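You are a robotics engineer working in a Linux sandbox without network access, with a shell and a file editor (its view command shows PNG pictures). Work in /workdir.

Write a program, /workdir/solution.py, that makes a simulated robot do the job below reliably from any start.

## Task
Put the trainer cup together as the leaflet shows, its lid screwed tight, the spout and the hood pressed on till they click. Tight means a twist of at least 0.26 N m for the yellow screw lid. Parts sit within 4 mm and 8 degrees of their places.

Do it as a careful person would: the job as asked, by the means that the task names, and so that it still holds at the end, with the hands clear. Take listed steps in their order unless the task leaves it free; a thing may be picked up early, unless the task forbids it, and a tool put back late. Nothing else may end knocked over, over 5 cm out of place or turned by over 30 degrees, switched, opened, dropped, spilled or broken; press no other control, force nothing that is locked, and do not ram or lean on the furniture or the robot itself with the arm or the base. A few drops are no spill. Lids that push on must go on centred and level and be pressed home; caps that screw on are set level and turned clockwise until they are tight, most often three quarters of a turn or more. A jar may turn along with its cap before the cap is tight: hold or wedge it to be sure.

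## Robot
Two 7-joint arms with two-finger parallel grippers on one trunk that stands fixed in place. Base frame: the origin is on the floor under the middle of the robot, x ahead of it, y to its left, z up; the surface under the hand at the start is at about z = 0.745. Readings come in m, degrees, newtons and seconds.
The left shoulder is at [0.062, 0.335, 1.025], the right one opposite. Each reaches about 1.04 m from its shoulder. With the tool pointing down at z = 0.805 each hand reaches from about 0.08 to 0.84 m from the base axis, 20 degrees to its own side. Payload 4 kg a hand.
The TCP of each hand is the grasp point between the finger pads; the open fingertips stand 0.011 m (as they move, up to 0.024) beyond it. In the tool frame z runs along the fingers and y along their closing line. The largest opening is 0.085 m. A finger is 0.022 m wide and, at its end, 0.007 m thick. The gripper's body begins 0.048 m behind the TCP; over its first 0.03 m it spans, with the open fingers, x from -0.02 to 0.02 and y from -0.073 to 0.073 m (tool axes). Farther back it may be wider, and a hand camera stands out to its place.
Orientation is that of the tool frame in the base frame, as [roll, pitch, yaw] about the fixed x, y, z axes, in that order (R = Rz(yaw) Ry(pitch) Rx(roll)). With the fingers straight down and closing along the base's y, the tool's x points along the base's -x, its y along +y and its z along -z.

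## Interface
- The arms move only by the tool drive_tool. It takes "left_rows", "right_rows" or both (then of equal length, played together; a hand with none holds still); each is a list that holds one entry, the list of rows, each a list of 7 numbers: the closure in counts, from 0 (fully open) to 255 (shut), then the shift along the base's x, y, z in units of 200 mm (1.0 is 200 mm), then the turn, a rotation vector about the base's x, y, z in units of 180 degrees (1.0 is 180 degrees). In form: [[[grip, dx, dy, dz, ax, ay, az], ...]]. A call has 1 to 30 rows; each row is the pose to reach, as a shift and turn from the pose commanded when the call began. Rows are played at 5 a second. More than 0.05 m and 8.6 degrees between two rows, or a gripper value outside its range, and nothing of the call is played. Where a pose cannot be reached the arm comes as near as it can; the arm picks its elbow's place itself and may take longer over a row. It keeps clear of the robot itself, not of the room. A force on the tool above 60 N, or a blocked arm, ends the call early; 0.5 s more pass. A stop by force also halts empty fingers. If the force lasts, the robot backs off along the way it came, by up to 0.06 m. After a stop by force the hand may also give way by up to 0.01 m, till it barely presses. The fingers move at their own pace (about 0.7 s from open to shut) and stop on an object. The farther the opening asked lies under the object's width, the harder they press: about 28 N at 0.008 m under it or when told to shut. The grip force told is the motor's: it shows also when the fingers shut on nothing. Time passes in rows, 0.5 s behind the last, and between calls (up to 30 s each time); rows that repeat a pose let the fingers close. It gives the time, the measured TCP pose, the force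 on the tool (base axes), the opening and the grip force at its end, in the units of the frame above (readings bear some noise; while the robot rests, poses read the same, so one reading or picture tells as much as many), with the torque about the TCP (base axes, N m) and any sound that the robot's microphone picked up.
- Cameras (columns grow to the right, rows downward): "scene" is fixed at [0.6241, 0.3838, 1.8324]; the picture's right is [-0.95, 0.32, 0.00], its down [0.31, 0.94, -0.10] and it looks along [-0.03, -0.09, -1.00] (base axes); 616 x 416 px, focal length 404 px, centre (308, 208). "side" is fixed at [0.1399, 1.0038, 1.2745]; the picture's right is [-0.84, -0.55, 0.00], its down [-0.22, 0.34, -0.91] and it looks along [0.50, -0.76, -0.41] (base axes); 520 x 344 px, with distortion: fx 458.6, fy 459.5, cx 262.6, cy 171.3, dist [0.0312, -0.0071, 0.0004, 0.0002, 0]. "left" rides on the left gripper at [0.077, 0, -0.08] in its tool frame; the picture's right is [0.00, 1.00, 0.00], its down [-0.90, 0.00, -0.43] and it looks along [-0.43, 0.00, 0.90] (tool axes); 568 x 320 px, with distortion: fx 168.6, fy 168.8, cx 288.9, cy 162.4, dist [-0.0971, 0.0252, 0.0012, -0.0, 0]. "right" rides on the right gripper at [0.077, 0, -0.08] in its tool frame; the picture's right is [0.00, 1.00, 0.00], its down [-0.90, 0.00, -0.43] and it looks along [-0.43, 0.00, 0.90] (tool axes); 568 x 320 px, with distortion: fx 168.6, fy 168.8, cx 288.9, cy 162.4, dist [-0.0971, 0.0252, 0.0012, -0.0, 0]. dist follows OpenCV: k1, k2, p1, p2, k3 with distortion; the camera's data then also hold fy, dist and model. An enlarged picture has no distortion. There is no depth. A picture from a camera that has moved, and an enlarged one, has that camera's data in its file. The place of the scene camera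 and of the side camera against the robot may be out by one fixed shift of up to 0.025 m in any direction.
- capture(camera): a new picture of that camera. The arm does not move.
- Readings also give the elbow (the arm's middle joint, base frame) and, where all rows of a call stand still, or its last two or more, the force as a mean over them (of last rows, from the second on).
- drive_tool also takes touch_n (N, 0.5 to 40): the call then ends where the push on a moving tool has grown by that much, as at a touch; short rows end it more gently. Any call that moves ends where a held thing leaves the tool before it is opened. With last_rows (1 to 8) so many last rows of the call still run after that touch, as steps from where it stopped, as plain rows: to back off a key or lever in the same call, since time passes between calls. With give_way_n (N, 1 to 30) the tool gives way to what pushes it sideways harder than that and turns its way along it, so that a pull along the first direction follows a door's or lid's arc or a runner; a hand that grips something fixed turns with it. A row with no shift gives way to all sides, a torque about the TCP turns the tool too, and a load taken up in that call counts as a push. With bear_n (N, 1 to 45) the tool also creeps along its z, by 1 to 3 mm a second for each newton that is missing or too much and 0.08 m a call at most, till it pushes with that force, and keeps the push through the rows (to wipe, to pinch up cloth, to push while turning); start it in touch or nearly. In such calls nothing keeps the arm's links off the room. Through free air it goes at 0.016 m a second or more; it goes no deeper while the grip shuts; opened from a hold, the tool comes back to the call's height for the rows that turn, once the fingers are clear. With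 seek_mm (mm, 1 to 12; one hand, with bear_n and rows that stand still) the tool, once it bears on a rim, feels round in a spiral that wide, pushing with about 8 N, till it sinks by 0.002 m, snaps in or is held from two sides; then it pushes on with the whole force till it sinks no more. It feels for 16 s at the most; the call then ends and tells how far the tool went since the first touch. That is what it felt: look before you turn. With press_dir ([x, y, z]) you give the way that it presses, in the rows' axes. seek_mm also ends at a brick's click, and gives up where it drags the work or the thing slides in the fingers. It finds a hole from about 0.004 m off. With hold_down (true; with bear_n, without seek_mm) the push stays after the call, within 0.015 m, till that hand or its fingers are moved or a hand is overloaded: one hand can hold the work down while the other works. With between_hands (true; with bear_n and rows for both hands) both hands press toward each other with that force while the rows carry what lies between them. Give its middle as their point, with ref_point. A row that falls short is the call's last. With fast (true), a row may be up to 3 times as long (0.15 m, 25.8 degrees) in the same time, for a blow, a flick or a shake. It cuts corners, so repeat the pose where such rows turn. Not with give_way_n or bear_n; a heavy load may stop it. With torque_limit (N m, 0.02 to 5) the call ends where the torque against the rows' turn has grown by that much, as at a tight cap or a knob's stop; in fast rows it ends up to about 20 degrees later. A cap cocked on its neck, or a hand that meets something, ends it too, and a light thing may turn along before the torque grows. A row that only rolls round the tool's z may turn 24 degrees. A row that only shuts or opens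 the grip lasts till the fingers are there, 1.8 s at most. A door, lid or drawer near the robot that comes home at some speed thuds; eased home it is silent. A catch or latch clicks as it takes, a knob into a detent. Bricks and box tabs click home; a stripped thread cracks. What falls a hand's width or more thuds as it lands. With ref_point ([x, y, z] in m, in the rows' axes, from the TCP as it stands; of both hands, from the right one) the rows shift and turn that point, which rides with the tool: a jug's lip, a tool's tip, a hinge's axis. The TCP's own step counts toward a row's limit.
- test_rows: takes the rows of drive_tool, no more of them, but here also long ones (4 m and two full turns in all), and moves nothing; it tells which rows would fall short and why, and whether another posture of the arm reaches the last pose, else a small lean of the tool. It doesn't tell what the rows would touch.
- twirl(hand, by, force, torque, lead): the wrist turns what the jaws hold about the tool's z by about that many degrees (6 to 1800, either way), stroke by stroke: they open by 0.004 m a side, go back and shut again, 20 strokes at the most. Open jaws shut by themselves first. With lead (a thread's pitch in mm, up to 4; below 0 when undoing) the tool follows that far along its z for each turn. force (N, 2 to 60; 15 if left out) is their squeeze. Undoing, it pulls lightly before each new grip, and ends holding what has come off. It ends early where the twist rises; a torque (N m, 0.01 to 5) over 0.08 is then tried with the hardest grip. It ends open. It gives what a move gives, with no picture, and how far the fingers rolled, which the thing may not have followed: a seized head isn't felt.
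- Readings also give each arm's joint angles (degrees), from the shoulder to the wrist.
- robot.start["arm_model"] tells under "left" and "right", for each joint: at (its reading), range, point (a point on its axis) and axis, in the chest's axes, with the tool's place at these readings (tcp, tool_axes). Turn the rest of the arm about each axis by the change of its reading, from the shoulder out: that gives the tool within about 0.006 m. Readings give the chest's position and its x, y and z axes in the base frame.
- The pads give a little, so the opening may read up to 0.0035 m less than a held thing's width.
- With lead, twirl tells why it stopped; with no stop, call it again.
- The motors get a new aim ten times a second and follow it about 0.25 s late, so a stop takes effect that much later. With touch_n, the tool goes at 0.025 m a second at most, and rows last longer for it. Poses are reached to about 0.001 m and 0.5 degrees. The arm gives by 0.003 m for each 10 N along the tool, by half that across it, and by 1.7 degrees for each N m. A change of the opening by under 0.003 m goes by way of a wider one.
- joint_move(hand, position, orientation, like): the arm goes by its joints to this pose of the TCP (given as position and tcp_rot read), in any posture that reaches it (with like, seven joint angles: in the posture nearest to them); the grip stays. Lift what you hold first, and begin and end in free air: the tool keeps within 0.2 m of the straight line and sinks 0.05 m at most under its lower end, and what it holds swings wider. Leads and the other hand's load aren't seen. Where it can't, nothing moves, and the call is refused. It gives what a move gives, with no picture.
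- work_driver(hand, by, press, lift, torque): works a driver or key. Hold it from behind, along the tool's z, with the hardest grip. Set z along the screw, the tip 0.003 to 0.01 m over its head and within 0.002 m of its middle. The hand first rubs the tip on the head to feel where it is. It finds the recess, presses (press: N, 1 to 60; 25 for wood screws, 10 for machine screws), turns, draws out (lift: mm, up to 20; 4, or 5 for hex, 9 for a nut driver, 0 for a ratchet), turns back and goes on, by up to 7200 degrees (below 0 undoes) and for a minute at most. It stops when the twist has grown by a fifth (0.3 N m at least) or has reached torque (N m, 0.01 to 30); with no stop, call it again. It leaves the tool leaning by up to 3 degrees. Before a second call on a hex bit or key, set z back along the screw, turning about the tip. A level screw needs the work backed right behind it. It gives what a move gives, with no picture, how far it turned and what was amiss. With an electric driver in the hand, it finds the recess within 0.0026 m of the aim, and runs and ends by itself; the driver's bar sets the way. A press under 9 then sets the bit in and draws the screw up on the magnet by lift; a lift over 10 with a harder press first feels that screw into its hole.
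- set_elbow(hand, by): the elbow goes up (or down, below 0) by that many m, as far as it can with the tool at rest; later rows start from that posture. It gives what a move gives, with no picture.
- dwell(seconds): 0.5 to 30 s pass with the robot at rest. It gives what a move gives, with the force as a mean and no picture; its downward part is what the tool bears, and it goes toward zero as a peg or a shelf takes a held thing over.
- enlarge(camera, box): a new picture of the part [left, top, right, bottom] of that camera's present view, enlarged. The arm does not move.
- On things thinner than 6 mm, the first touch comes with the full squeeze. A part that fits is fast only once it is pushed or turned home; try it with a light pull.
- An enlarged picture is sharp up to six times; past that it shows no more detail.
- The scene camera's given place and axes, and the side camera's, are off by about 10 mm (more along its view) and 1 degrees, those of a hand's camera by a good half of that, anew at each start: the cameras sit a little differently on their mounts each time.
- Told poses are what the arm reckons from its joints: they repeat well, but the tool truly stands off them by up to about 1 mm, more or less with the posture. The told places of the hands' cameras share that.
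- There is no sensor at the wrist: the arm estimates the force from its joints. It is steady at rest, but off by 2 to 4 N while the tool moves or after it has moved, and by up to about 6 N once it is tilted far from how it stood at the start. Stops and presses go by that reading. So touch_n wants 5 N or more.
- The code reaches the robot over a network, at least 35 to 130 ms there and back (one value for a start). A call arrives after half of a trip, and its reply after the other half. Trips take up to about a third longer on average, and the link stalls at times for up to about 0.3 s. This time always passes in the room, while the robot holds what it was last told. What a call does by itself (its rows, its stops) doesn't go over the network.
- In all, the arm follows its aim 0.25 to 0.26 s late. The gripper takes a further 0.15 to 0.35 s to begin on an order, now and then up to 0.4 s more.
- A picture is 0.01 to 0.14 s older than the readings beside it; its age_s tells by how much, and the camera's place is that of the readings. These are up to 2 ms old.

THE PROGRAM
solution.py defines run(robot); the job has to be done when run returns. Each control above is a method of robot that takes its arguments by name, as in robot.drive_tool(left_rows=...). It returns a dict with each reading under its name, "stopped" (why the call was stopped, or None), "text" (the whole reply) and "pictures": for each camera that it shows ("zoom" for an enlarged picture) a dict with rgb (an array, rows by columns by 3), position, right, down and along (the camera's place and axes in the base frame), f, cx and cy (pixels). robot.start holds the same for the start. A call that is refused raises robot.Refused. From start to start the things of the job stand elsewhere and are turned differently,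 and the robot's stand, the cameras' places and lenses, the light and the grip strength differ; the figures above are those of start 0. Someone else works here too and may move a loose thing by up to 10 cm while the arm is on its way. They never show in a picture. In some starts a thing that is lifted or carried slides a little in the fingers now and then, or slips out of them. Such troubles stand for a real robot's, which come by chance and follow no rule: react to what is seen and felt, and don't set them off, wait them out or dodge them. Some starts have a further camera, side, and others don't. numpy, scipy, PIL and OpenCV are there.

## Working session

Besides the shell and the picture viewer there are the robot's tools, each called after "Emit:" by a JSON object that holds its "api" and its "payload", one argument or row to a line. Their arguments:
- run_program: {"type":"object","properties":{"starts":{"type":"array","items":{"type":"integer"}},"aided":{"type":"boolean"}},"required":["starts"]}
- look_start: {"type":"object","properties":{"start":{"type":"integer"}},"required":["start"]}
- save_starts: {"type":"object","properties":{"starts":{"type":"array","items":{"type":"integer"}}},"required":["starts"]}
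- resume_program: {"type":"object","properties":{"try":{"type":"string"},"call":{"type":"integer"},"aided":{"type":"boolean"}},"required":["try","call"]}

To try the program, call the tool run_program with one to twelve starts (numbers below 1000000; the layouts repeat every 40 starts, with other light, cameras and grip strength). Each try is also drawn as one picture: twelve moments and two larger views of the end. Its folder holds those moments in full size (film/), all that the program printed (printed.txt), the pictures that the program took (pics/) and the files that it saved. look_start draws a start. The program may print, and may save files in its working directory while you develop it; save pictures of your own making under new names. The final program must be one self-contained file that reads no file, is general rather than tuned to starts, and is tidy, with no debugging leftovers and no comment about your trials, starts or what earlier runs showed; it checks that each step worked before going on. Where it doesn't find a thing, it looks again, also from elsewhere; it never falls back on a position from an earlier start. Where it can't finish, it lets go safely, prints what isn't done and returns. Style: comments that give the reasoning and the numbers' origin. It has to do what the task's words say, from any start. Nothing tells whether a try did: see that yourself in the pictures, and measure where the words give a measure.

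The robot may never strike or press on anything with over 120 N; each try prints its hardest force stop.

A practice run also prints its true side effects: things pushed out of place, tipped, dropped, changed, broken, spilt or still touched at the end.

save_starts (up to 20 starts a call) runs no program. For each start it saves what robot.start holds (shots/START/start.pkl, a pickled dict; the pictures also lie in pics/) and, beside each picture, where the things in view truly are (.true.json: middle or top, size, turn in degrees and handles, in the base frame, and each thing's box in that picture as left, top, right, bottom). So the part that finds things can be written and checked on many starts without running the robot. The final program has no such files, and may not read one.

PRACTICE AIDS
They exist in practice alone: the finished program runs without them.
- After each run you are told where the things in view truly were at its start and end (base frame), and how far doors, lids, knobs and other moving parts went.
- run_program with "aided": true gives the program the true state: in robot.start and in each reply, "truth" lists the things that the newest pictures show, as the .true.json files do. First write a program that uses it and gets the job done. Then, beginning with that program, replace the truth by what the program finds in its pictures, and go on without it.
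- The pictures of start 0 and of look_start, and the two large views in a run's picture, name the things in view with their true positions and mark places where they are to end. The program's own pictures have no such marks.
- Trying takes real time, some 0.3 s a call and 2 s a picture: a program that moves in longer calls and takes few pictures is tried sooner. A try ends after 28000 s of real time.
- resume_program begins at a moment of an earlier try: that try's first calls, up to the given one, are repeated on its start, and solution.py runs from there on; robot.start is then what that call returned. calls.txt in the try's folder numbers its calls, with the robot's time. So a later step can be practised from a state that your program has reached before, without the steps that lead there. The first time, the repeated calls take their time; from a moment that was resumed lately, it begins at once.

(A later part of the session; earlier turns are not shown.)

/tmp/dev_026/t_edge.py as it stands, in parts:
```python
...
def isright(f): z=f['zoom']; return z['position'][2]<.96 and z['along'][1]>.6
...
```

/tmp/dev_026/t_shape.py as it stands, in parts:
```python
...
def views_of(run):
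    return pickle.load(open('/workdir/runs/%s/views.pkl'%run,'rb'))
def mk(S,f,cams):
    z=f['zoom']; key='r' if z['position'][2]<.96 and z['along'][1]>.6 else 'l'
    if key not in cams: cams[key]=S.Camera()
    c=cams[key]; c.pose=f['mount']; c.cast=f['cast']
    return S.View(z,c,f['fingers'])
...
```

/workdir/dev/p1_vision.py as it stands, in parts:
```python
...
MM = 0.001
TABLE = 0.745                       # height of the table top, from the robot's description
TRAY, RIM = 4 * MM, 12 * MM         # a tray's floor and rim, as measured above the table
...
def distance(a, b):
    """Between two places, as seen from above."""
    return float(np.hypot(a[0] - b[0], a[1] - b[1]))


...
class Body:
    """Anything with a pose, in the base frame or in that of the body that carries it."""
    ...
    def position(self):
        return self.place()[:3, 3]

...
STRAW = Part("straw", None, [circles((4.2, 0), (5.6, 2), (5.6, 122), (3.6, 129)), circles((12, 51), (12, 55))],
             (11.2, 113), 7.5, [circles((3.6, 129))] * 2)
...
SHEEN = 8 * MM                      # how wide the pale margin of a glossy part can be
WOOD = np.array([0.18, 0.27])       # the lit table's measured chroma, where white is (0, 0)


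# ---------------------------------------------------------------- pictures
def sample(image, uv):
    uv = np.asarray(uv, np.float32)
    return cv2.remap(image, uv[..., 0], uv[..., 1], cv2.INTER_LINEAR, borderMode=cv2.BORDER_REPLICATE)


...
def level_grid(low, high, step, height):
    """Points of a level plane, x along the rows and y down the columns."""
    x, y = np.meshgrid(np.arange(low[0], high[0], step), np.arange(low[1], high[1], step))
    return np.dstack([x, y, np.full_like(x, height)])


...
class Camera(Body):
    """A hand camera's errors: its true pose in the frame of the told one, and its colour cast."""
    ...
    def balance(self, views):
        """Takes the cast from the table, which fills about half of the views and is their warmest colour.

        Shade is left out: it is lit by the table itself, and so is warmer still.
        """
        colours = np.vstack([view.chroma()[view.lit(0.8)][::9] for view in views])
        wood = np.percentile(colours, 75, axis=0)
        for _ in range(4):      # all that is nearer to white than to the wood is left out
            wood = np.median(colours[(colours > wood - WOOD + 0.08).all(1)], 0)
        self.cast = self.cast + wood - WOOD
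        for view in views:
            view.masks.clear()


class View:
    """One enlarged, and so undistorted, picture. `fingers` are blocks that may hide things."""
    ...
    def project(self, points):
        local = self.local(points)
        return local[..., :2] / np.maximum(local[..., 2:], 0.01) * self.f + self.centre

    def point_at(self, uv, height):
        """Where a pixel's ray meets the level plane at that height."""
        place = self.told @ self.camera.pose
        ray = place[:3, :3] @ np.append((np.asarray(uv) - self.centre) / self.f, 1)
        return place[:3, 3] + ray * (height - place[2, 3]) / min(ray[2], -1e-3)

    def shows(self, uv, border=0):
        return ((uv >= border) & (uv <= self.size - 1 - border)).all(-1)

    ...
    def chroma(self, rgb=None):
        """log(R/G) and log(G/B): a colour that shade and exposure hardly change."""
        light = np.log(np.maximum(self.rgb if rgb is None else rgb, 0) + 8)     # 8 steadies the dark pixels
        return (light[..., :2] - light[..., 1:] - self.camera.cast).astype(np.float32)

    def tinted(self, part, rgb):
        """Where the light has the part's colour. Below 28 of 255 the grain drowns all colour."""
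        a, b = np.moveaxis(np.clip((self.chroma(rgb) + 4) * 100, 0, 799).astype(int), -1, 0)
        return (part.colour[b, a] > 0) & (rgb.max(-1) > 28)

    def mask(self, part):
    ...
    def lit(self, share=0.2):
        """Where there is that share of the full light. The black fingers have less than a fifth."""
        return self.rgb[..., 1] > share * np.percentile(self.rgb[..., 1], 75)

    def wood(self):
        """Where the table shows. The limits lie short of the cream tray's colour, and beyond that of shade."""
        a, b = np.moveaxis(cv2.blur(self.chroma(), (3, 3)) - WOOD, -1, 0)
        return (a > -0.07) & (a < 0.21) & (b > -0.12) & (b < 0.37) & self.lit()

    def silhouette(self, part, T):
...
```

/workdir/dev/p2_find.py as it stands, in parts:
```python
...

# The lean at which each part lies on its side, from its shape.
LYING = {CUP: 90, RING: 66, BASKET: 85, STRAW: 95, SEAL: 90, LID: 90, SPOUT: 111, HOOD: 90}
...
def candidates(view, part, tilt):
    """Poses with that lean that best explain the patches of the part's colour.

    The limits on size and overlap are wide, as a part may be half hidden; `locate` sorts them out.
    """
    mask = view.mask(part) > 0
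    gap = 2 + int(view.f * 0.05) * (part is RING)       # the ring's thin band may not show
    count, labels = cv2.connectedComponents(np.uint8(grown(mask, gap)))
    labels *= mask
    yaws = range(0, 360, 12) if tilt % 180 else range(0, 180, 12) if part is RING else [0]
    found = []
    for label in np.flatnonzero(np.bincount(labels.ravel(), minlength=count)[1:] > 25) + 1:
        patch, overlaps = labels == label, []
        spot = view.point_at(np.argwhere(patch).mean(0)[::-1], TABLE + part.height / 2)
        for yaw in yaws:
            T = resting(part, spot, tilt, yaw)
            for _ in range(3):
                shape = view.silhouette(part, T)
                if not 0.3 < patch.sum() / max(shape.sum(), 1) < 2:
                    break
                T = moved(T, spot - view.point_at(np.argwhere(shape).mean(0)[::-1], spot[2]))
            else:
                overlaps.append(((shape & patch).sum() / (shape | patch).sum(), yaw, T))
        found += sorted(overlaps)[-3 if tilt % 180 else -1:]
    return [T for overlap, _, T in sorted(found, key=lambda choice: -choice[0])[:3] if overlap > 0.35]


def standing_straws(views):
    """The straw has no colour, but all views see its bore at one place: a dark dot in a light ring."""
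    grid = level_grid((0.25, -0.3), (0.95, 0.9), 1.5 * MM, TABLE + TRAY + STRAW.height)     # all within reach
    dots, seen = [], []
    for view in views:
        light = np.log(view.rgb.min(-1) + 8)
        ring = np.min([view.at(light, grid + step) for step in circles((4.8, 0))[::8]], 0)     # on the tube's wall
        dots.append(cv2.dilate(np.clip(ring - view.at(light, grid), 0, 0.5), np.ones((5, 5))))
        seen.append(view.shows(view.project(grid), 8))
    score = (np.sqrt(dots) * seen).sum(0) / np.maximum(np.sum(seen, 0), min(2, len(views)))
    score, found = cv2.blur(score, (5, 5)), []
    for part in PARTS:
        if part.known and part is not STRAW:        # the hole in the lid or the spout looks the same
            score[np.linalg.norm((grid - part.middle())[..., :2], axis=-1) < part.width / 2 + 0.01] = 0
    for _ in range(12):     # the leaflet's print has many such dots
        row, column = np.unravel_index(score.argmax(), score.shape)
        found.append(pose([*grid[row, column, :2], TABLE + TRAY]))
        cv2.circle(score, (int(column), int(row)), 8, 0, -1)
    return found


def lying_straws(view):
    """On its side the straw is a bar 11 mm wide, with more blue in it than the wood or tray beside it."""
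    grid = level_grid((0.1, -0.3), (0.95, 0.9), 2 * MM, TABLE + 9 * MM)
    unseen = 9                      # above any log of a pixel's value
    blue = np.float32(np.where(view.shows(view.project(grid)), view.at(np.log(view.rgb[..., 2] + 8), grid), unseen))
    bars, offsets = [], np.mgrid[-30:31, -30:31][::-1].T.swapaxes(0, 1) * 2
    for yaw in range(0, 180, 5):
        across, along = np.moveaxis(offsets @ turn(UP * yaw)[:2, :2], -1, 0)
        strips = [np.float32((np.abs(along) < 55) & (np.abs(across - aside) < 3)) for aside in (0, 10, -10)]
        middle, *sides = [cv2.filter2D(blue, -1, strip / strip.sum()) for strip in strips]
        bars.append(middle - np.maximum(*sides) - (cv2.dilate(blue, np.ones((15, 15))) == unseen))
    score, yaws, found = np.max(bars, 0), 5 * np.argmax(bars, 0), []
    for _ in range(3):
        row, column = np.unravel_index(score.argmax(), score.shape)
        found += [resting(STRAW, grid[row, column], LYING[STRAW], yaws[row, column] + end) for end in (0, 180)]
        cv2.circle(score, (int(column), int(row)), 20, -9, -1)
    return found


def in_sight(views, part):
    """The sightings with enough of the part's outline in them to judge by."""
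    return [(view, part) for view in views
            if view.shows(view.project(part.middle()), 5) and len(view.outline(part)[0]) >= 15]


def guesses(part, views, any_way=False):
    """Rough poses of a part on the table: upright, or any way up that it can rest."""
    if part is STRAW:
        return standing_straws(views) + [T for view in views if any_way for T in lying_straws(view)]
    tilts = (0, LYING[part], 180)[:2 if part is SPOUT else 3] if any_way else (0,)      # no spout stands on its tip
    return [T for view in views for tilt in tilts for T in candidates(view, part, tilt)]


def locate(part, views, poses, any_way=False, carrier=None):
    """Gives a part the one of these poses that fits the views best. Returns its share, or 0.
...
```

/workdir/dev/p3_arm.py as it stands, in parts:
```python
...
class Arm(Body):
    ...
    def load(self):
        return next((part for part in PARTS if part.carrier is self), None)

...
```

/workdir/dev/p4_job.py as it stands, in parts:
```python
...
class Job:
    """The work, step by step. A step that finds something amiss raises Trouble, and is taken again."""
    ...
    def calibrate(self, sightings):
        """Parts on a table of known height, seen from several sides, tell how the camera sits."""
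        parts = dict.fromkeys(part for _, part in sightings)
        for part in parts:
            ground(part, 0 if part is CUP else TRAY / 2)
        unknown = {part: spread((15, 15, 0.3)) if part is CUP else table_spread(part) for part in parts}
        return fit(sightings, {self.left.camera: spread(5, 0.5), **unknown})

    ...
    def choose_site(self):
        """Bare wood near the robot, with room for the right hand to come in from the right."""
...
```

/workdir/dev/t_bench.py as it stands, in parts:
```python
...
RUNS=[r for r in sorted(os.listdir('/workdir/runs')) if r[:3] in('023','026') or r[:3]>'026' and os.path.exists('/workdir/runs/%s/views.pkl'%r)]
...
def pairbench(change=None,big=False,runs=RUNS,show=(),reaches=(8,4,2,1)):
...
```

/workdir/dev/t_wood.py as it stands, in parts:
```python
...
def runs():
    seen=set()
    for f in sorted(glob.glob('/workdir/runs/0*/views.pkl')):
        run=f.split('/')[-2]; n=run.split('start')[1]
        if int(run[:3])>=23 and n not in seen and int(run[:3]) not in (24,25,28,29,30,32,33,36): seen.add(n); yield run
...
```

View /tmp/a.png

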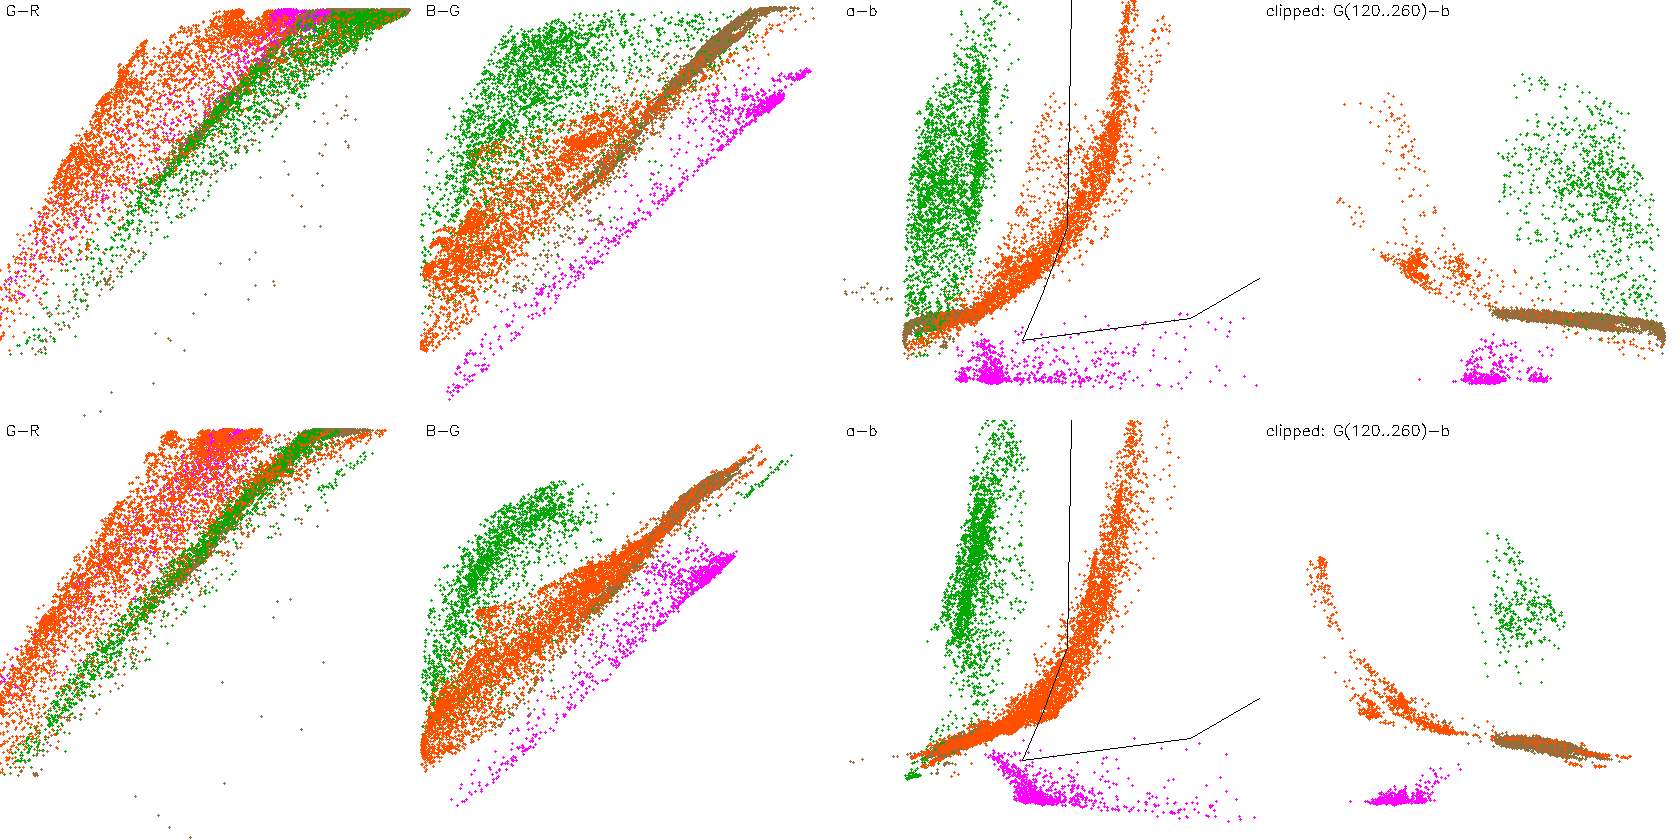

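```bash
cd /workdir && cp dev/p1_vision.py dev/old_p1.py && cp dev/p2_find.py dev/old_p2.py && cp dev/p4_job.py dev/old_p4.py && python3 - <<'EOF'
def sub(f,a,b):
    s=open(f).read(); assert s.count(a)==1,(f,a,s.count(a)); open(f,'w').write(s.replace(a,b))
p1,p2,p4='dev/p1_vision.py','dev/p2_find.py','dev/p4_job.py'
sub(p1,"""WOOD = np.array([0.18, 0.27])       # the lit table's measured chroma, where white is (0, 0)
""","""WOOD = np.array([0.18, 0.27])       # the lit table's measured chroma, where white is (0, 0)
DARK, BURNT = 28, 245               # of 255: below, the grain drowns all colour; above, a channel is cut off
""")
sub(p1,'''        """Where the light has the part's colour. Below 28 of 255 the grain drowns all colour."""
        a, b = np.moveaxis(np.clip((self.chroma(rgb) + 4) * 100, 0, 799).astype(int), -1, 0)
        return (part.colour[b, a] > 0) & (rgb.max(-1) > 28)
''','''        """Where the light has the part's colour. A red that is cut off may truly be an eighth higher."""
        a, b = np.moveaxis(np.clip((self.chroma(rgb) + 4) * 100, 0, 780).astype(int), -1, 0)
        low, high = (part.colour[b, np.where(rgb[..., 0] > BURNT, np.maximum(a, 400) + more, a)] for more in (0, 12))
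        return (low | high > 0) & (rgb.max(-1) > DARK) & (rgb.min(-1) < BURNT)
''')
sub(p1,"""        return (a > -0.07) & (a < 0.21) & (b > -0.12) & (b < 0.37) & self.lit()
""","""        return ((a > -0.07) | (self.rgb[..., 0] > BURNT)) & (a < 0.21) & (b > -0.12) & (b < 0.37) & self.lit()
""")
sub(p1,"""        Shade is left out: it is lit by the table itself, and so is warmer still.
        \"\"\"
        colours = np.vstack([view.chroma()[view.lit(0.8)][::9] for view in views])
""","""        Shade is left out: it is lit by the table itself, and so is warmer still. So is glare.
        \"\"\"
        colours = np.vstack([view.chroma()[view.lit(0.8) & (view.rgb[..., 0] < BURNT)][::9] for view in views])
""")
sub(p2,"""        spot = view.point_at(np.argwhere(patch).mean(0)[::-1], TABLE + part.height / 2)
""","""        spot = view.point_at(np.argwhere(patch).mean(0)[::-1], TABLE + part.height / 2)
        if (spot[:2] < AREA[0]).any() or (spot[:2] > AREA[1]).any():
            continue
""")
sub(p2,"""# The lean at which each part lies""","""AREA = (0.1, -0.35), (0.95, 0.9)     # the corners of all the table that the left arm can reach
# The lean at which each part lies""")
sub(p2,"grid = level_grid((0.25, -0.3), (0.95, 0.9), 1.5 * MM, TABLE + TRAY + STRAW.height)     # all within reach","grid = level_grid(*AREA, 1.5 * MM, TABLE + TRAY + STRAW.height)")
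sub(p2,"grid = level_grid((0.1, -0.3), (0.95, 0.9), 2 * MM, TABLE + 9 * MM)","grid = level_grid(*AREA, 2 * MM, TABLE + 9 * MM)")
EOF
cat > dev/t_bright.py <<'EOF'
"""offline: first survey with the pictures made brighter or darker; t_bright.py G75 [old] [every]"""
import sys; sys.path.insert(0,'/workdir/dev')
from t_wood import *
from multiprocessing import Pool
G75=float(sys.argv[1]); OLD='old' in sys.argv
def gain_of(S,F):
    cams={}; grid=S.level_grid((.25,0),(.45,.4),.004,.745); c=[]
    for f in F[:8]:
        v=mk(S,f,cams); uv=v.project(grid); rgb=S.sample(v.rgb,uv)[v.shows(uv)]; c.append(rgb[rgb.max(-1)>70])
    return G75/np.percentile(np.vstack(c)[:,1],75) if G75 else 1
def one(run):
    S=load('old_p1.py','old_p2.py','p3_arm.py','old_p4.py') if OLD else load('p1_vision.py','p2_find.py','p3_arm.py','p4_job.py')
    F=views_of(run)
    if len(F)<10: return None
    g=gain_of(S,F); cam=S.Camera(); ref=F[8]['parts']
    views=[S.View(dict(f['zoom'],rgb=np.clip(f['zoom']['rgb']*g,0,254)),cam,f['fingers']) for f in F[:8]]
    cam.balance(views); sh={}
    for p in S.PARTS:
        if p is not S.STRAW: sh[p]=S.locate(p,views,S.guesses(p,views))
    found=[p for p in sh if sh[p]]
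    job=S.Job.__new__(S.Job); job.views=views; job.fixtures=[]; job.left=S.Body(); job.left.camera=cam
    job.calibrate([s for p in found for s in S.in_sight(views,p)])
    for p in S.PARTS:
        if p not in found: sh[p]=S.locate(p,views,S.guesses(p,views))
    bad=[]
    for p in S.PARTS:
        t=F[7]['truth'].get(N[p.name]); c=t['centre'] if t else ref[p.name][:3,3]
        if not sh[p]: bad.append('MISSING '+p.name)
        elif c[0] and S.distance(p.position(),c)>.009: bad.append('WRONG %s %.2f'%(p.name,sh[p]))
    try: site=job.choose_site()[:2]*1000
    except Exception as e: site=None; bad.append('NOSITE')
    return run,g,cam.cast-F[8]['cast'],site,[sh[p] for p in S.PARTS],bad
if __name__=='__main__':
    R=list(runs())[::-1][::int(sys.argv[-1]) if len(sys.argv)>2 and sys.argv[-1].isdigit() else 1]
    R+=[r for r in ('046_start173','023_start83') if r not in R]
    with Pool(2) as P: res=[r for r in P.imap(one,R) if r]
    for r in res:
        if r[-1] or r[0][-3:] in('173','t83'): print(r[0],'gain %.2f'%r[1],r[2],r[3],np.round(r[4],2),r[5])
    A=np.array([r[4] for r in res]); C=np.array([r[2] for r in res])
    print(len(res),'mean',A.mean(0),'cast change',C.mean(0),C.std(0),np.abs(C).max(0))
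    pickle.dump(res,open('/tmp/bright_%d_%d.pkl'%(G75,OLD),'wb'))
EOF
export OMP_NUM_THREADS=1; time python3 dev/t_bright.py 230 old 4;  time python3 dev/t_bright.py 230 4
```

```text
044_start146 gain 1.30 [-0.01  0.01] None [0.53 0.7  0.57 0.76 0.51 0.58 0.71 0.59] ['NOSITE']
044_start142 gain 1.91 [-0.04  0.03] None [0.84 0.84 0.65 0.79 0.71 0.9  0.94 0.83] ['NOSITE']
026_start90 gain 1.33 [-0.01 -0.01] None [0.74 0.92 0.7  0.8  0.77 0.83 0.97 0.95] ['NOSITE']
046_start173 gain 1.01 [-0.  0.] None [0.89 0.84 0.77 0.84 0.6  0.88 0.94 0.9 ] ['WRONG seal ring 0.60', 'NOSITE']
023_start83 gain 1.07 [-0.02 -0.02] None [0.73 0.76 0.75 0.84 0.74 0.7  0.79 0.76] ['NOSITE']
26 mean [0.69 0.78 0.74 0.74 0.7  0.72 0.8  0.75] cast change [-0.01 -0.  ] [0.01 0.01] [0.04 0.03]
046_start173 gain 1.01 [0.02 0.02] [288. 246.] [0.9  0.84 0.77 0.82 0.73 0.88 0.94 0.9 ] []
023_start83 gain 1.07 [-0.01 -0.01] [284. 210.] [0.73 0.8  0.76 0.84 0.74 0.71 0.79 0.75] []
26 mean [0.69 0.79 0.74 0.74 0.72 0.73 0.8  0.75] cast change [0.01 0.02] [0.01 0.02] [0.03 0.06]
real	1m57.304s
user	3m37.151s
sys	0m4.721s

real	2m18.162s
user	4m15.156s
sys	0m5.593s
```

```bash
cd /workdir && python3 - <<'EOF'
def sub(f,a,b):
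    s=open(f).read(); assert s.count(a)==1,(f,a,s.count(a)); open(f,'w').write(s.replace(a,b))
p1='dev/p1_vision.py'
sub(p1,'''        Shade is left out: it is lit by the table itself, and so is warmer still. So is glare.
        """
        colours = np.vstack([view.chroma()[view.lit(0.8) & (view.rgb[..., 0] < BURNT)][::9] for view in views])
        wood = np.percentile(colours, 75, axis=0)
        for _ in range(4):      # all that is nearer to white than to the wood is left out
            wood = np.median(colours[(colours > wood - WOOD + 0.08).all(1)], 0)
        self.cast = self.cast + wood - WOOD
''','''        Shade is left out: it is lit by the table itself, and so is warmer still.
        """
        colours = np.vstack([np.where(view.rgb[..., :2] < BURNT, view.chroma(), np.nan)[view.lit(0.8)][::9]
                             for view in views])
        wood = np.nanpercentile(colours, 75, axis=0)
        for _ in range(4):      # all that is nearer to white than to the wood is left out
            wood = np.nanmedian(colours[~(colours < wood - WOOD + 0.08).any(1)], 0)
        self.cast = self.cast + np.nan_to_num(wood - WOOD)
''')
EOF
cat > /tmp/q.py <<'EOF'
import sys; sys.path.insert(0,'/workdir/dev')
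from t_wood import *
S=load('p1_vision.py','p2_find.py'); O=load('old_p1.py','old_p2.py')
D={}
for run in runs():
    F=views_of(run); R=[f for f in F if f['zoom']['position'][2]<.96 and f['zoom']['along'][1]>.6]
    if len(R)<3: continue
    for cam,fs in (('left',F[:8]),('right',R[:1])):
        g75=np.percentile(np.vstack([f['zoom']['rgb'][::4,::4,1] for f in fs]),75); D.setdefault((cam,'g75'),[]).append(g75)
        base=None
        for G in (0,110,215,230,245):
            for name,M in (('old',O),('new',S)):
                c=M.Camera(); c.balance([M.View(dict(f['zoom'],rgb=np.clip(f['zoom']['rgb']*(G/g75 if G else 1),0,254)),c,[]) for f in fs])
                if base is None: base=c.cast; D.setdefault((cam,'cast'),[]).append(base)
                D.setdefault((cam,G,name),[]).append(c.cast-base)
for k,v in D.items():
    v=np.array(v); print(k,'mean',v.mean(0).round(3),'min',v.min(0).round(2),'max',v.max(0).round(2))
EOF
time python3 /tmp/q.py
```

```text
('left', 'g75') mean 167.575 min 116.0 max 204.0
('left', 'cast') mean [ 0.01 -0.01] min [-0.08 -0.11] max [0.12 0.08]
('left', 0, 'old') mean [0. 0.] min [0. 0.] max [0. 0.]
('left', 0, 'new') mean [ 0. -0.] min [-0.   -0.01] max [0. 0.]
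('left', 110, 'old') mean [-0.01 -0.01] min [-0.01 -0.01] max [-0. -0.]
('left', 110, 'new') mean [-0.01 -0.01] min [-0.01 -0.01] max [-0. -0.]
('left', 215, 'old') mean [-0.    0.01] min [-0.03  0.  ] max [0.   0.03]
('left', 215, 'new') mean [0.01 0.  ] min [ 0.   -0.01] max [0.03 0.01]
('left', 230, 'old') mean [-0.02  0.01] min [-0.09 -0.02] max [0.   0.03]
('left', 230, 'new') mean [0.01 0.01] min [-0.07 -0.  ] max [0.03 0.02]
('left', 245, 'old') mean [-0.06  0.01] min [-0.14 -0.06] max [-0.    0.04]
('left', 245, 'new') mean [0.   0.02] min [-0.13  0.01] max [0.03 0.03]
('right', 'g75') mean 146.591 min 108.0 max 198.0
('right', 'cast') mean [0.02 0.01] min [-0.09 -0.09] max [0.12 0.12]
('right', 0, 'old') mean [0. 0.] min [0. 0.] max [0. 0.]
('right', 0, 'new') mean [ 0. -0.] min [-0. -0.] max [0.04 0.  ]
('right', 110, 'old') mean [-0.   -0.01] min [-0.01 -0.01] max [0. 0.]
('right', 110, 'new') mean [-0.   -0.01] min [-0.01 -0.01] max [0. 0.]
('right', 215, 'old') mean [-0.04  0.01] min [-0.15 -0.04] max [0.   0.06]
('right', 215, 'new') mean [0.01 0.01] min [-0.11 -0.04] max [0.03 0.06]
('right', 230, 'old') mean [-0.1   0.01] min [-0.22 -0.2 ] max [-0.    0.07]
('right', 230, 'new') mean [-0.01  0.02] min [-0.15 -0.02] max [0.02 0.06]
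('right', 245, 'old') mean [-0.16 -0.01] min [-0.25 -0.2 ] max [-0.    0.07]
('right', 245, 'new') mean [-0.08  0.02] min [-0.19 -0.03] max [0.01 0.07]
real	1m33.819s
user	1m28.113s
sys	0m2.888s
```

```bash
cd /workdir && cat dev/t_bench.py
```

```text
"""offline: two-camera fits and close-ups from perturbed truth"""
import sys,os; sys.path.insert(0,'/workdir/dev')
from t_edge import *
RUNS=[r for r in sorted(os.listdir('/workdir/runs')) if r[:3] in('023','026') or r[:3]>'026' and os.path.exists('/workdir/runs/%s/views.pkl'%r)]
def truthset(S,f):
    """parts at their true places; None if unsure"""
    ok={}
    for p in S.PARTS:
        t=f['truth'].get(N[p.name]); p.carrier=None; p.known=t is not None
        if t is None: continue
        T=f['parts'][p.name].copy()
        if t['tilt']<=1: T=S.pose((0,0,0),S.turn((0,0,t['yaw'])))
        ok[p]=t['n']>=f['n']-1 and abs(S.lean(T)-t['tilt'])<2
        p.pose=T; p.pose=S.moved(T,np.array(t['centre'])-p.middle())
    return ok
def cases(S,runs,only=None):
    for run in runs:
        F=views_of(run); cams={}
        for a,b in pairs(F):
            ok=truthset(S,b); c=S.CUP.position()
            if not ok.get(S.CUP) or abs(c[2]-S.TABLE)>.002: continue
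            on=[p for p in S.PARTS if p.known and S.distance(p.position(),c)<.02]
            part=max(on,key=S.PARTS.index)
            if part is S.CUP or not ok[part]: continue
            va,vb=mk(S,a,cams),mk(S,b,cams); true={p:p.place() for p in on}
            for p in on:
                if p not in(S.CUP,part): p.put(p.place(),S.CUP)
            held=part.position()[2]>S.TABLE+part.seat+.009
            if only and held!=(only=='H'): continue
            yield run,b['n'],part,held,va,vb,on,true,cams
def pairbench(change=None,big=False,runs=RUNS,show=(),reaches=(8,4,2,1)):
    S=load('p1_vision.py','p2_find.py'); rng=np.random.default_rng(0); E={}; bad=[]; ims=[]
    if change: change(S)
    for run,n,part,held,va,vb,on,true,cams in cases(S,runs,'H' if big else None):
        hand=S.Body(); hand.pose=S.pose((0,0,0),S.tool_axes(S.heading(vb.told[:3,0])+90))
        part.put(part.place(),hand); k=4 if big and held else 1
        S.CUP.pose=S.moved(S.CUP.pose,np.r_[rng.normal(0,.001,2),0])
        part.pose=S.moved(part.pose,rng.normal(0,.001,3)*(k,.3,k),rng.normal(0,1,3)*(.3,k*1.5*held,0),S.carry(part.pose,part.pivot))
        stack=[p for p in on if p is not part and p is not S.STRAW]
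        lim=S.spread((4,.4,4),(1.5 if part in (S.SEAL,S.RING) else .6,6,6*(part is S.RING))) if held else S.spread((2,1.2,3),(*[.5 if part is S.STRAW else 2.5]*2,6*(part is S.RING)))
        t0=time.time(); sh=S.refit([(v,p) for p in [part]+stack for v in (va,vb)],{part:lim,S.CUP:S.spread((3,3,0)),**{k:S.spread(.4,.15) for k in cams.values()}},part); t0=time.time()-t0
        e=((part.position()-true[part][:3,3])-(S.CUP.position()-true[S.CUP][:3,3]))*1000
        tilt=np.degrees(np.arccos(np.clip(part.place()[:3,2]@true[part][:3,2],-1,1)))
        cnt=[len(v.outline(part)[0]) for v in (va,vb)]
        E.setdefault((S.PARTS.index(part),part.name,held),[]).append(np.r_[e,tilt,sh[:3],cnt,t0])
        if np.hypot(*e[:2])>2.5 or abs(e[2])>3.5 or tilt>3.5: bad.append((run[-8:],n,part.name,e.round(1).tolist(),round(tilt,1),np.round(sh[:3],2).tolist()))
        if (run[-2:],n) in show: ims.append(np.hstack([overlay(S,v,[part]+stack) for v in(va,vb)]))
    for k,e in sorted(E.items()):
        e=np.array(e)
        print('%-12s %s n%-3d rms'%(k[1],'HS'[not k[2]],len(e)),np.sqrt((e[:,:4]**2).mean(0)),'shares',e[:,4:7].mean(0),'min',e[:,4:7].min(0),'pts',e[:,7:9].min(0).astype(int),'t %.1f'%e[:,9].mean())
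    print(len(bad),'bad'); [print('  ',*b) for b in bad[:12]]
    if ims: cv2.imwrite('/tmp/a.png',np.vstack(ims)[...,::-1])
if __name__=='__main__': pairbench(big=sys.argv[1]=='big')
```

```bash
cd /workdir && cat > dev/t_bright2.py <<'EOF'
"""offline: two-camera fits with brighter pictures: t_bright2.py G75 [old]"""
import sys; sys.path.insert(0,'/workdir/dev')
import t_bench as B
from t_bench import *
G=float(sys.argv[1]); _v=B.views_of
def brighter(run):
    F=_v(run); R=[f for f in F if isright(f)]
    if not G: return F
    g=[G/np.percentile(np.vstack([f['zoom']['rgb'][::4,::4,1] for f in fs]),75) for fs in (F[:8],R[:1])]
    for f in F: f['zoom']=dict(f['zoom'],rgb=np.clip(f['zoom']['rgb']*g[int(isright(f))],0,254).astype('u1'))
    return F
B.views_of=brighter
if 'old' in sys.argv:
    _l=B.load; B.load=lambda *a:_l('old_p1.py','old_p2.py')
B.pairbench(runs=[r for r in RUNS if r[:3] in('044','045')])
EOF
export OMP_NUM_THREADS=1; (python3 dev/t_bright2.py 215 old > /tmp/o1 2>&1 & python3 dev/t_bright2.py 215 > /tmp/o2 2>&1; wait); (python3 dev/t_bright2.py 0 > /tmp/o3 2>&1 & python3 dev/t_bright2.py 0 old > /tmp/o4 2>&1; wait); for i in 1 2 3; do echo "== $i"; cut -c1-130 /tmp/o$i; done; diff <(cut -c1-110 /tmp/o3) <(cut -c1-110 /tmp/o4) | head
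```

```text
== 1
handle ring  S n24  rms [0.43 0.34 0.33 0.39] shares [0.94 0.82 0.87] min [0.87 0.57 0.82] pts [297 121] t 0.2
handle ring  H n48  rms [0.44 0.47 0.86 0.5 ] shares [0.94 0.85 0.96] min [0.9  0.65 0.91] pts [340 218] t 0.2
fruit basket S n24  rms [0.36 0.41 0.68 0.27] shares [0.99 0.98 0.74] min [0.97 0.94 0.56] pts [64 74] t 0.2
fruit basket H n48  rms [0.4  0.45 0.55 0.39] shares [0.89 0.85 0.91] min [0.7  0.7  0.73] pts [89 90] t 0.2
straw        S n24  rms [0.5  1.17 0.29 0.6 ] shares [0.85 0.85 0.77] min [0.79 0.67 0.5 ] pts [55 66] t 0.3
straw        H n48  rms [0.55 0.52 0.73 0.49] shares [0.91 0.95 0.88] min [0.59 0.84 0.64] pts [51 81] t 0.3
seal ring    S n24  rms [0.38 0.4  0.29 0.95] shares [0.99 0.97 0.78] min [0.95 0.9  0.48] pts [40 90] t 0.3
seal ring    H n34  rms [0.54 0.45 0.37 1.08] shares [0.94 0.93 0.85] min [0.64 0.77 0.65] pts [ 43 149] t 0.4
screw lid    S n72  rms [0.32 0.46 0.2  0.76] shares [0.93 0.97 0.84] min [0.79 0.91 0.54] pts [152 150] t 0.4
screw lid    H n48  rms [0.44 0.51 0.91 0.43] shares [0.93 0.88 0.9 ] min [0.71 0.76 0.6 ] pts [76 82] t 0.3
spout        S n24  rms [0.24 0.12 0.27 0.97] shares [0.9  0.97 0.86] min [0.86 0.85 0.69] pts [51 45] t 0.3
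spout        H n48  rms [0.53 0.43 0.58 1.05] shares [0.9  0.92 0.87] min [0.73 0.71 0.64] pts [43 18] t 0.3
hood         S n24  rms [0.23 0.19 0.75 0.71] shares [0.75 0.98 0.86] min [0.67 0.92 0.74] pts [66 99] t 0.4
hood         H n48  rms [0.45 0.46 0.72 0.4 ] shares [0.92 0.83 0.92] min [0.68 0.72 0.73] pts [40 73] t 0.4
0 bad
== 2
handle ring  S n24  rms [0.42 0.35 0.33 0.39] shares [0.94 0.82 0.87] min [0.87 0.57 0.81] pts [293 121] t 0.2
handle ring  H n48  rms [0.43 0.47 0.86 0.5 ] shares [0.95 0.85 0.96] min [0.9  0.65 0.91] pts [340 218] t 0.2
fruit basket S n24  rms [0.36 0.41 0.68 0.28] shares [0.99 0.98 0.74] min [0.97 0.94 0.54] pts [64 74] t 0.3
fruit basket H n48  rms [0.4  0.45 0.55 0.39] shares [0.89 0.85 0.91] min [0.7  0.7  0.73] pts [89 90] t 0.3
straw        S n24  rms [0.5  1.18 0.29 0.59] shares [0.85 0.85 0.77] min [0.79 0.67 0.5 ] pts [55 66] t 0.7
straw        H n48  rms [0.55 0.52 0.73 0.49] shares [0.91 0.95 0.88] min [0.59 0.84 0.64] pts [51 81] t 0.3
seal ring    S n24  rms [0.38 0.4  0.29 0.95] shares [0.99 0.97 0.78] min [0.95 0.9  0.49] pts [40 90] t 0.4
seal ring    H n34  rms [0.54 0.45 0.37 1.08] shares [0.94 0.93 0.86] min [0.64 0.77 0.65] pts [ 43 149] t 0.4
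screw lid    S n72  rms [0.32 0.46 0.2  0.76] shares [0.93 0.97 0.84] min [0.79 0.9  0.51] pts [152 150] t 0.5
screw lid    H n48  rms [0.44 0.51 0.91 0.42] shares [0.93 0.88 0.9 ] min [0.71 0.76 0.6 ] pts [76 82] t 0.4
spout        S n24  rms [0.25 0.12 0.27 0.97] shares [0.9  0.97 0.86] min [0.86 0.85 0.69] pts [51 45] t 0.4
spout        H n48  rms [0.53 0.43 0.58 1.05] shares [0.91 0.92 0.87] min [0.73 0.71 0.64] pts [43 18] t 0.4
hood         S n24  rms [0.23 0.2  0.74 0.72] shares [0.75 0.98 0.86] min [0.67 0.92 0.74] pts [ 66 100] t 0.5
hood         H n48  rms [0.45 0.46 0.72 0.4 ] shares [0.92 0.83 0.92] min [0.68 0.72 0.73] pts [40 73] t 0.4
0 bad
== 3
handle ring  S n24  rms [0.41 0.34 0.31 0.4 ] shares [0.95 0.82 0.87] min [0.92 0.51 0.81] pts [296 120] t 0.2
handle ring  H n48  rms [0.43 0.48 0.84 0.5 ] shares [0.95 0.88 0.96] min [0.9  0.7  0.86] pts [340 218] t 0.2
fruit basket S n24  rms [0.36 0.4  0.68 0.26] shares [0.99 0.98 0.74] min [0.97 0.94 0.53] pts [64 74] t 0.3
fruit basket H n48  rms [0.4  0.44 0.52 0.36] shares [0.89 0.86 0.9 ] min [0.75 0.72 0.71] pts [89 90] t 0.3
straw        S n24  rms [0.49 1.17 0.27 0.59] shares [0.84 0.85 0.77] min [0.79 0.67 0.55] pts [55 66] t 0.7
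straw        H n48  rms [0.55 0.52 0.75 0.49] shares [0.89 0.95 0.87] min [0.58 0.88 0.64] pts [51 81] t 0.3
seal ring    S n24  rms [0.38 0.4  0.3  0.96] shares [0.99 0.97 0.76] min [0.95 0.9  0.48] pts [40 91] t 0.4
seal ring    H n34  rms [0.55 0.45 0.38 1.03] shares [0.94 0.93 0.85] min [0.58 0.88 0.62] pts [ 43 149] t 0.4
screw lid    S n72  rms [0.33 0.5  0.2  0.84] shares [0.94 0.97 0.84] min [0.8  0.89 0.54] pts [152 150] t 0.4
screw lid    H n48  rms [0.44 0.51 0.89 0.42] shares [0.94 0.89 0.89] min [0.71 0.79 0.6 ] pts [76 81] t 0.4
spout        S n24  rms [0.26 0.12 0.28 0.96] shares [0.89 0.97 0.85] min [0.86 0.89 0.65] pts [51 45] t 0.4
spout        H n48  rms [0.52 0.42 0.57 1.03] shares [0.91 0.92 0.87] min [0.72 0.7  0.64] pts [44 18] t 0.4
hood         S n24  rms [0.22 0.18 0.75 0.71] shares [0.76 0.98 0.86] min [0.67 0.92 0.74] pts [ 66 100] t 0.5
hood         H n48  rms [0.45 0.44 0.72 0.4 ] shares [0.91 0.82 0.93] min [0.68 0.7  0.76] pts [40 73] t 0.4
0 bad
1c1
< handle ring  S n24  rms [0.41 0.34 0.31 0.4 ] shares [0.95 0.82 0.87] min [0.92 0.51 0.81] pts [296 120] t 0.2
---
> handle ring  S n24  rms [0.41 0.34 0.31 0.4 ] shares [0.95 0.82 0.87] min [0.91 0.51 0.81] pts [296 120] t 0.2
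3,5c3,5
< fruit basket S n24  rms [0.36 0.4  0.68 0.26] shares [0.99 0.98 0.74] min [0.97 0.94 0.53] pts [64 74] t 0.3
< fruit basket H n48  rms [0.4  0.44 0.52 0.36] shares [0.89 0.86 0.9 ] min [0.75 0.72 0.71] pts [89 90] t 0.3
< straw        S n24  rms [0.49 1.17 0.27 0.59] shares [0.84 0.85 0.77] min [0.79 0.67 0.55] pts [55 66] t 0.7
---
> fruit basket S n24  rms [0.36 0.4  0.68 0.26] shares [0.99 0.98 0.74] min [0.97 0.94 0.53] pts [64 74] t 0.2
```

```bash
cd /workdir && for s in 163 165 170 171 172; do echo "=== $s"; W=150 dev/ev.sh 046_start$s | head -50; done; cat dev/ev.sh
```

```text
=== 163
 44.8 #22 < close_on True
 105.0 #50 > join handle ring
 114.7 #58 < close_on True
 128.1 #72 < sits np.True_
 128.1 #72 > join fruit basket
 138.3 #80 < close_on True
 155.8 #93 < sits True
 155.8 #93 > join straw
 167.0 #101 < close_on True
 185.9 #113 < sits True
 185.9 #113 > join seal ring
 205.3 #121 < close_on False
 217.3 #132 < close_on True
 246.8 #147 < sits True
 255.5 #150 > join screw lid
 278.7 #160 < close_on True
 307.5 #176 < sits True
 421.7 #243 < sits True
 421.7 #243 > join spout
 443.9 #253 < close_on True
 468.5 #268 < sits True
 468.5 #268 > join hood
 480.9 #277 < close_on True
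 498.5 #291 < sits True
=== 165
 42.4 #20 < close_on False
 56.2 #32 < close_on True
 108.7 #55 > join handle ring
 117.6 #63 < close_on True
 131.3 #77 < sits np.True_
 131.3 #77 > join fruit basket
 142.4 #85 < close_on True
 161.8 #98 < sits True
 161.8 #98 > join straw
 173.7 #106 < close_on True
 194.1 #119 < sits True
 194.1 #119 > join seal ring
 215.2 #129 < close_on True
 239.5 #143 < sits True
 239.5 #143 > join screw lid
 262.2 #153 < close_on True
 289.8 #168 < sits True
 432.0 #259 < sits True
 432.0 #259 > join spout
 443.3 #268 < close_on True
 457.8 #281 < sits True
 457.8 #281 > join hood
 479.5 #296 < close_on True
 498.1 #310 < sits True
=== 170
 45.1 #22 < close_on True
 95.8 #45 > join handle ring
 108.4 #54 < close_on True
 126.7 #69 < sits np.True_
 126.7 #69 > join fruit basket
 137.4 #77 < close_on True
 153.7 #89 < sits True
 153.7 #89 > join straw
 166.9 #98 < close_on True
 189.5 #108 < find_cup True
 189.5 #108 > join straw
 189.5 #108 > search straw
 232.5 #125 < plan_side_grip [4. 20. 83.] b-100 t75
 232.5 #125 > turn_over straw [4. 20. 83.] b-100 t75
 248.9 #133 < choose_spot [411. 415. 829.] b-100 t75
 258.1 #136 ! swoop Trouble('the left arm was stopped (left hand): the held thing left the tool; the commanded pose is now the measured one')
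 258.1 #136 ! set_down Trouble('the left arm was stopped (left hand): the held thing left the tool; the commanded pose is now the measured one')
 258.1 #136 ! stand_up Trouble('the left arm was stopped (left hand): the held thing left the tool; the commanded pose is now the measured one')
 269.3 #143 < find_cup True
 269.3 #143 > join straw
 269.3 #143 > search straw
 313.5 #160 < plan_side_grip [7. 19. 73.] b70 t105
 313.5 #160 > turn_over straw [7. 19. 73.] b70 t105
 331.8 #168 < choose_spot [384. 403. 777.] b-120 t10
 368.8 #178 > search straw
 410.0 #195 < plan_side_grip [-4. 20. 83.] b-80 t75
 410.0 #195 > turn_over straw [-4. 20. 83.] b-80 t75
 424.4 #203 < choose_spot [383. 386. 828.] b-100 t75
 429.8 #205 REFUSED joint_move it found no way there; nothing moved
 437.5 #207 ! swoop Trouble('the left arm was stopped (left hand): the held thing left the tool; the commanded pose is now the measured one')
 437.5 #207 ! set_down Trouble('the left arm was stopped (left hand): the held thing left the tool; the commanded pose is now the measured one')
 437.5 #207 ! stand_up Trouble('the left arm was stopped (left hand): the held thing left the tool; the commanded pose is now the measured one')
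 446.8 #214 < find_cup True
 446.8 #214 > join straw
 446.8 #214 > search straw
 485.0 #231 < plan_side_grip [0. 20. 83.] b-90 t75
 485.0 #231 > turn_over straw [0. 20. 83.] b-90 t75
 498.1 #239 < choose_spot [382. 414. 829.] b-100 t75
 529.5 #249 > search straw
 638.8 #297 < plan_side_grip [0. 20. 83.] b-90 t75
 638.8 #297 > turn_over straw [0. 20. 83.] b-90 t75
 652.5 #305 < choose_spot [382. 414. 828.] b-100 t75
 685.0 #315 > search straw
 732.4 #340 < close_on True
 761.1 #354 < sits True
 761.1 #354 > join seal ring
 784.5 #365 < close_on True
 810.1 #379 < sits True
 810.1 #379 > join screw lid
 823.0 #387 < close_on True
=== 171
 45.9 #23 < close_on True
 109.4 #51 > join handle ring
 120.2 #59 < close_on True
 137.2 #74 < sits np.True_
 137.2 #74 > join fruit basket
 149.5 #83 < close_on True
 169.9 #96 < sits True
 169.9 #96 > join straw
 182.7 #105 < close_on True
 203.2 #118 < sits True
 203.2 #118 > join seal ring
 217.3 #127 < close_on True
 232.0 #139 < sits True
 232.0 #139 > join screw lid
 243.5 #148 < close_on True
 257.9 #161 < sits True
 399.1 #252 < sits True
 399.1 #252 > join spout
 421.6 #263 < close_on True
 447.0 #278 < sits True
 447.0 #278 > join hood
 459.9 #286 < close_on True
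 478.1 #300 < sits True
=== 172
 48.2 #23 < close_on True
 103.3 #46 > join handle ring
 114.2 #54 < close_on True
 130.5 #68 < sits np.True_
 130.5 #68 > join fruit basket
 139.2 #74 < close_on False
 142.8 #78 > search fruit basket
 181.0 #97 < plan_side_grip [-2. 11. 39.] b100 t45
 181.0 #97 > turn_over fruit basket [-2. 11. 39.] b100 t45
 197.8 #105 < choose_spot [457. 552. 784.] b-120 t45
 234.2 #115 > search fruit basket
 274.1 #140 < close_on True
 302.1 #154 < sits True
 302.1 #154 > join straw
 314.3 #162 < close_on True
 335.6 #175 < sits True
 335.6 #175 > join seal ring
 349.6 #184 < close_on True
 366.0 #196 < sits True
 366.0 #196 > join screw lid
 378.2 #205 < close_on True
 393.0 #218 < sits True
 512.6 #285 < sits True
 512.6 #285 > join spout
 524.6 #294 < close_on True
 539.5 #307 < sits True
 539.5 #307 > join hood
 552.1 #315 < close_on True
 569.7 #328 < sits True
#!/bin/bash
# events only
grep -E "FORCED|! |turn_over|plan_side_grip \[|choose_spot \[|> join|> search|< examine|locate.*\] *$|REFUSED|< close_on|< sits|find_cup [TF]" /workdir/runs/$1/trace.txt | grep -v -E "! +(join|pick|offer|turn_over|place_cup|recover|stand) " | sed -e 's/  */ /g' -e 's/\[ /[/g' | cut -c1-${W:-150}
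```

```bash
cd /workdir && awk '$1>=130 && $1<=183' runs/046_start172/trace.txt | cut -c1-190 | head -60; ls runs/046_start172/pics | sed -n 1,5p; ls runs/046_start172/pics | wc -l
```

```text
 130.5 #65     . drive l 6  [391.1 209.5 898. ] o73.9 g0 F [0.  0.  0.1] q [ 25  18   6 117  -3  46 -52]   
 130.5 #65     > bear_angle
 130.5 #66      FIT 15 cu0.95
 130.5 #66            cup [391.1 209.7 745. ] lean 0.0  
 130.5 #66     < bear_angle np.float64(2.2754072924747866)
 130.5 #68     FIT 16 ri0.94 ri0.85 cu0.87 0.2s
 130.5 #68           handle ring [391.1 210.  781.2] lean 0.2  
 130.5 #68           cup [391.6 209.7 745. ] lean 0.0  
 130.5 #68          cam [ 1.4 -4.6 -4.6] [-3.9  4.7  2.3]
 130.5 #68          cam [ 0.1  5.9 -0.2] [-4.1 -2.8  5.5]
 130.5 #68    < sits np.True_
 130.5 #68   > join fruit basket
 130.5 #68    > pick fruit basket
 130.5 #68     > stand_up fruit basket
 130.5 #68      > plan_grip fruit basket
 130.5 #68      < plan_grip [630. 651. 825.] b29 t0
 130.5 #68     > plan_grip fruit basket
 130.5 #68     < plan_grip [630. 651. 825.] b29 t0
 135.6 #69     . drive l 17  [629.6 650.8 914.5] o62.1 g0 F [-1.5  0.2  0.5] q [-26  54  10  44  -9  82   4]   
 135.6 #70     locate fruit basket 0.94 [630.2 650.3 749. ] lean 0  
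 135.6 #71     FIT 17 ba0.99
 135.6 #71           fruit basket [630.5 650.9 749.9] lean 0.5  
 135.6 #71     > plan_grip fruit basket
 135.6 #71     < plan_grip [630. 651. 825.] b29 t0
 137.4 #72     . drive l 3  [631.7 650.4 843.3] o62.1 g0 F [-0.4  0.7  1.5] q [-26  57  10  51  -9  72   5]   
 139.2 #73     . drive l 6 {'touch_n': 6} [631.4 650.5 825.7] o62.1 g0 F [ 0.1  1.2 -0.6] q [-26  58  10  52  -9  69   5]   
 139.2 #73     > close_on fruit basket
 139.2 #74      FIT 18 ba0.00
 139.2 #74            fruit basket [630.5 650.9 747.1] lean 0.5  
 139.2 #74     < close_on False
 140.7 #75     . drive l 3  [630.7 651.3 885.1] o62.1 g0 F [-1.1  0.5 -0.4] q [-26  55  10  48  -8  77   5]   
 140.7 #75     > stand_up fruit basket
 140.7 #75      > plan_grip fruit basket
 140.7 #75      < plan_grip [630. 651. 825.] b29 t0
 140.7 #75     > plan_grip fruit basket
 140.7 #75     < plan_grip [630. 651. 825.] b29 t0
 142.8 #76     . drive l 5  [631.4 650.8 915.6] o62.1 g0 F [-0.4 -0.2  0.8] q [-26  54  10  44  -8  82   4]   
 142.8 #77     locate fruit basket 0.00 [630.5 650.9 749.1] lean 0  
 142.8 #78     FIT 19 ba0.00
 142.8 #78           fruit basket [630.5 650.9 747.1] lean 0.5  
 142.8 #78     > stand_up fruit basket
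 142.8 #78      > search fruit basket
 142.8 #78       > park_right
 145.8 #79        . drive r 10  [ 400.   -50.3 1000.2] o68.5 g0 F [-1.6 -0.5 -2.2] q [-18  40 -18 126  99 -70 -17] el [ 31. -42. 135.]  
 153.4 #80        . joint r 0  [ 320.2 -350.6 1000.1] o68.5 g0 F [-0.8 -0.2  0.4] q [ -5  -3   0 119   0  64  35] el [  3. -33. 145.]  
 155.9 #81       . drive l 9  [ 655.9  662.8 1044.9] o84.8 g0 F [ 0.9  0.8 -1.3] q [-28  52   8  26  -8  94  16]   
 159.4 #84       . drive l 13  [ 644.6  617.6 1044.8] o84.8 g0 F [0.3 1.6 0.5] q [-31  52  -3  27  -5  99  72]   
 159.4 #86       locate fruit basket 0.78 [637.3 571.6 768.2] lean 85  None
 159.4 #86       > examine fruit basket [640.5 540.4 770.9]
 164.9 #87        . drive l 15  [635.8 320.3 975.2] o84.8 g0 F [ 0.7  1.2 -0.8] q [ 5 33  7 74 -4 64  2]   
 167.9 #89        . drive l 11  [655.1 540.7 974.9] o84.8 g0 F [-1.3  1.3  0.7] q [-17  42   8  59  -9  72  25]   
 170.8 #91        . drive l 11  [626.  752.9 974.6] o84.8 g0 F [0.3 0.3 0.8] q [-38  58   7  25 -11  90  40]   
 174.0 #93        . drive l 11  [505.9 570.5 974.7] o84.8 g0 F [-0.3  1.  -0.1] q [-27  25   6  88  -8  60  36]   
 174.0 #94        locate fruit basket 0.84 [637.5 571.8 767.8] lean 85  None
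 174.0 #94       > withdraw
 177.5 #95        . drive l 3  [505.6 569.9 994.7] o84.8 g0 F [ 0.7 -0.2 -0.3] q [-27  24   6  86  -7  63  35]   
 178.6 #96        . drive l 2  [ 505.8  570.1 1040.5] o84.8 g0 F [0.1 0.1 0.5] q [-27  22   6  80  -7  71  34]   
 181.0 #97        . joint l 0  [ 480.3  399.7 1040.2] o84.8 g0 F [0.9 1.7 0.3] q [-4 17  7 88 -2 76  2]   
 181.0 #97      > park_right
 181.0 #97      > plan_side_grip fruit basket
000_left.json
000_left.png
000_right.json
000_right.png
000_scene.json
230
```

```bash
cd /workdir && cat > /tmp/q.py <<'EOF'
import sys; sys.path.insert(0,'/workdir/dev')
from t_wood import *
F=views_of('046_start172')
ims=[cv2.resize(f['zoom']['rgb'],(568,320)) for f in F if f['n'] in (70,71,74,77,78,83)]
cv2.imwrite('/tmp/a.png',np.vstack([np.hstack(ims[i:i+3]) for i in (0,3)])[...,::-1])
EOF
python3 /tmp/q.py; grep -n "\"7[2-5]\"\|^ *7[2-5]\b" runs/046_start172/calls.txt | cut -c1-200
```

```text
72:72 137.4 s drive_tool
73:73 139.2 s drive_tool
74:74 139.4 s enlarge
75:75 140.7 s drive_tool
```

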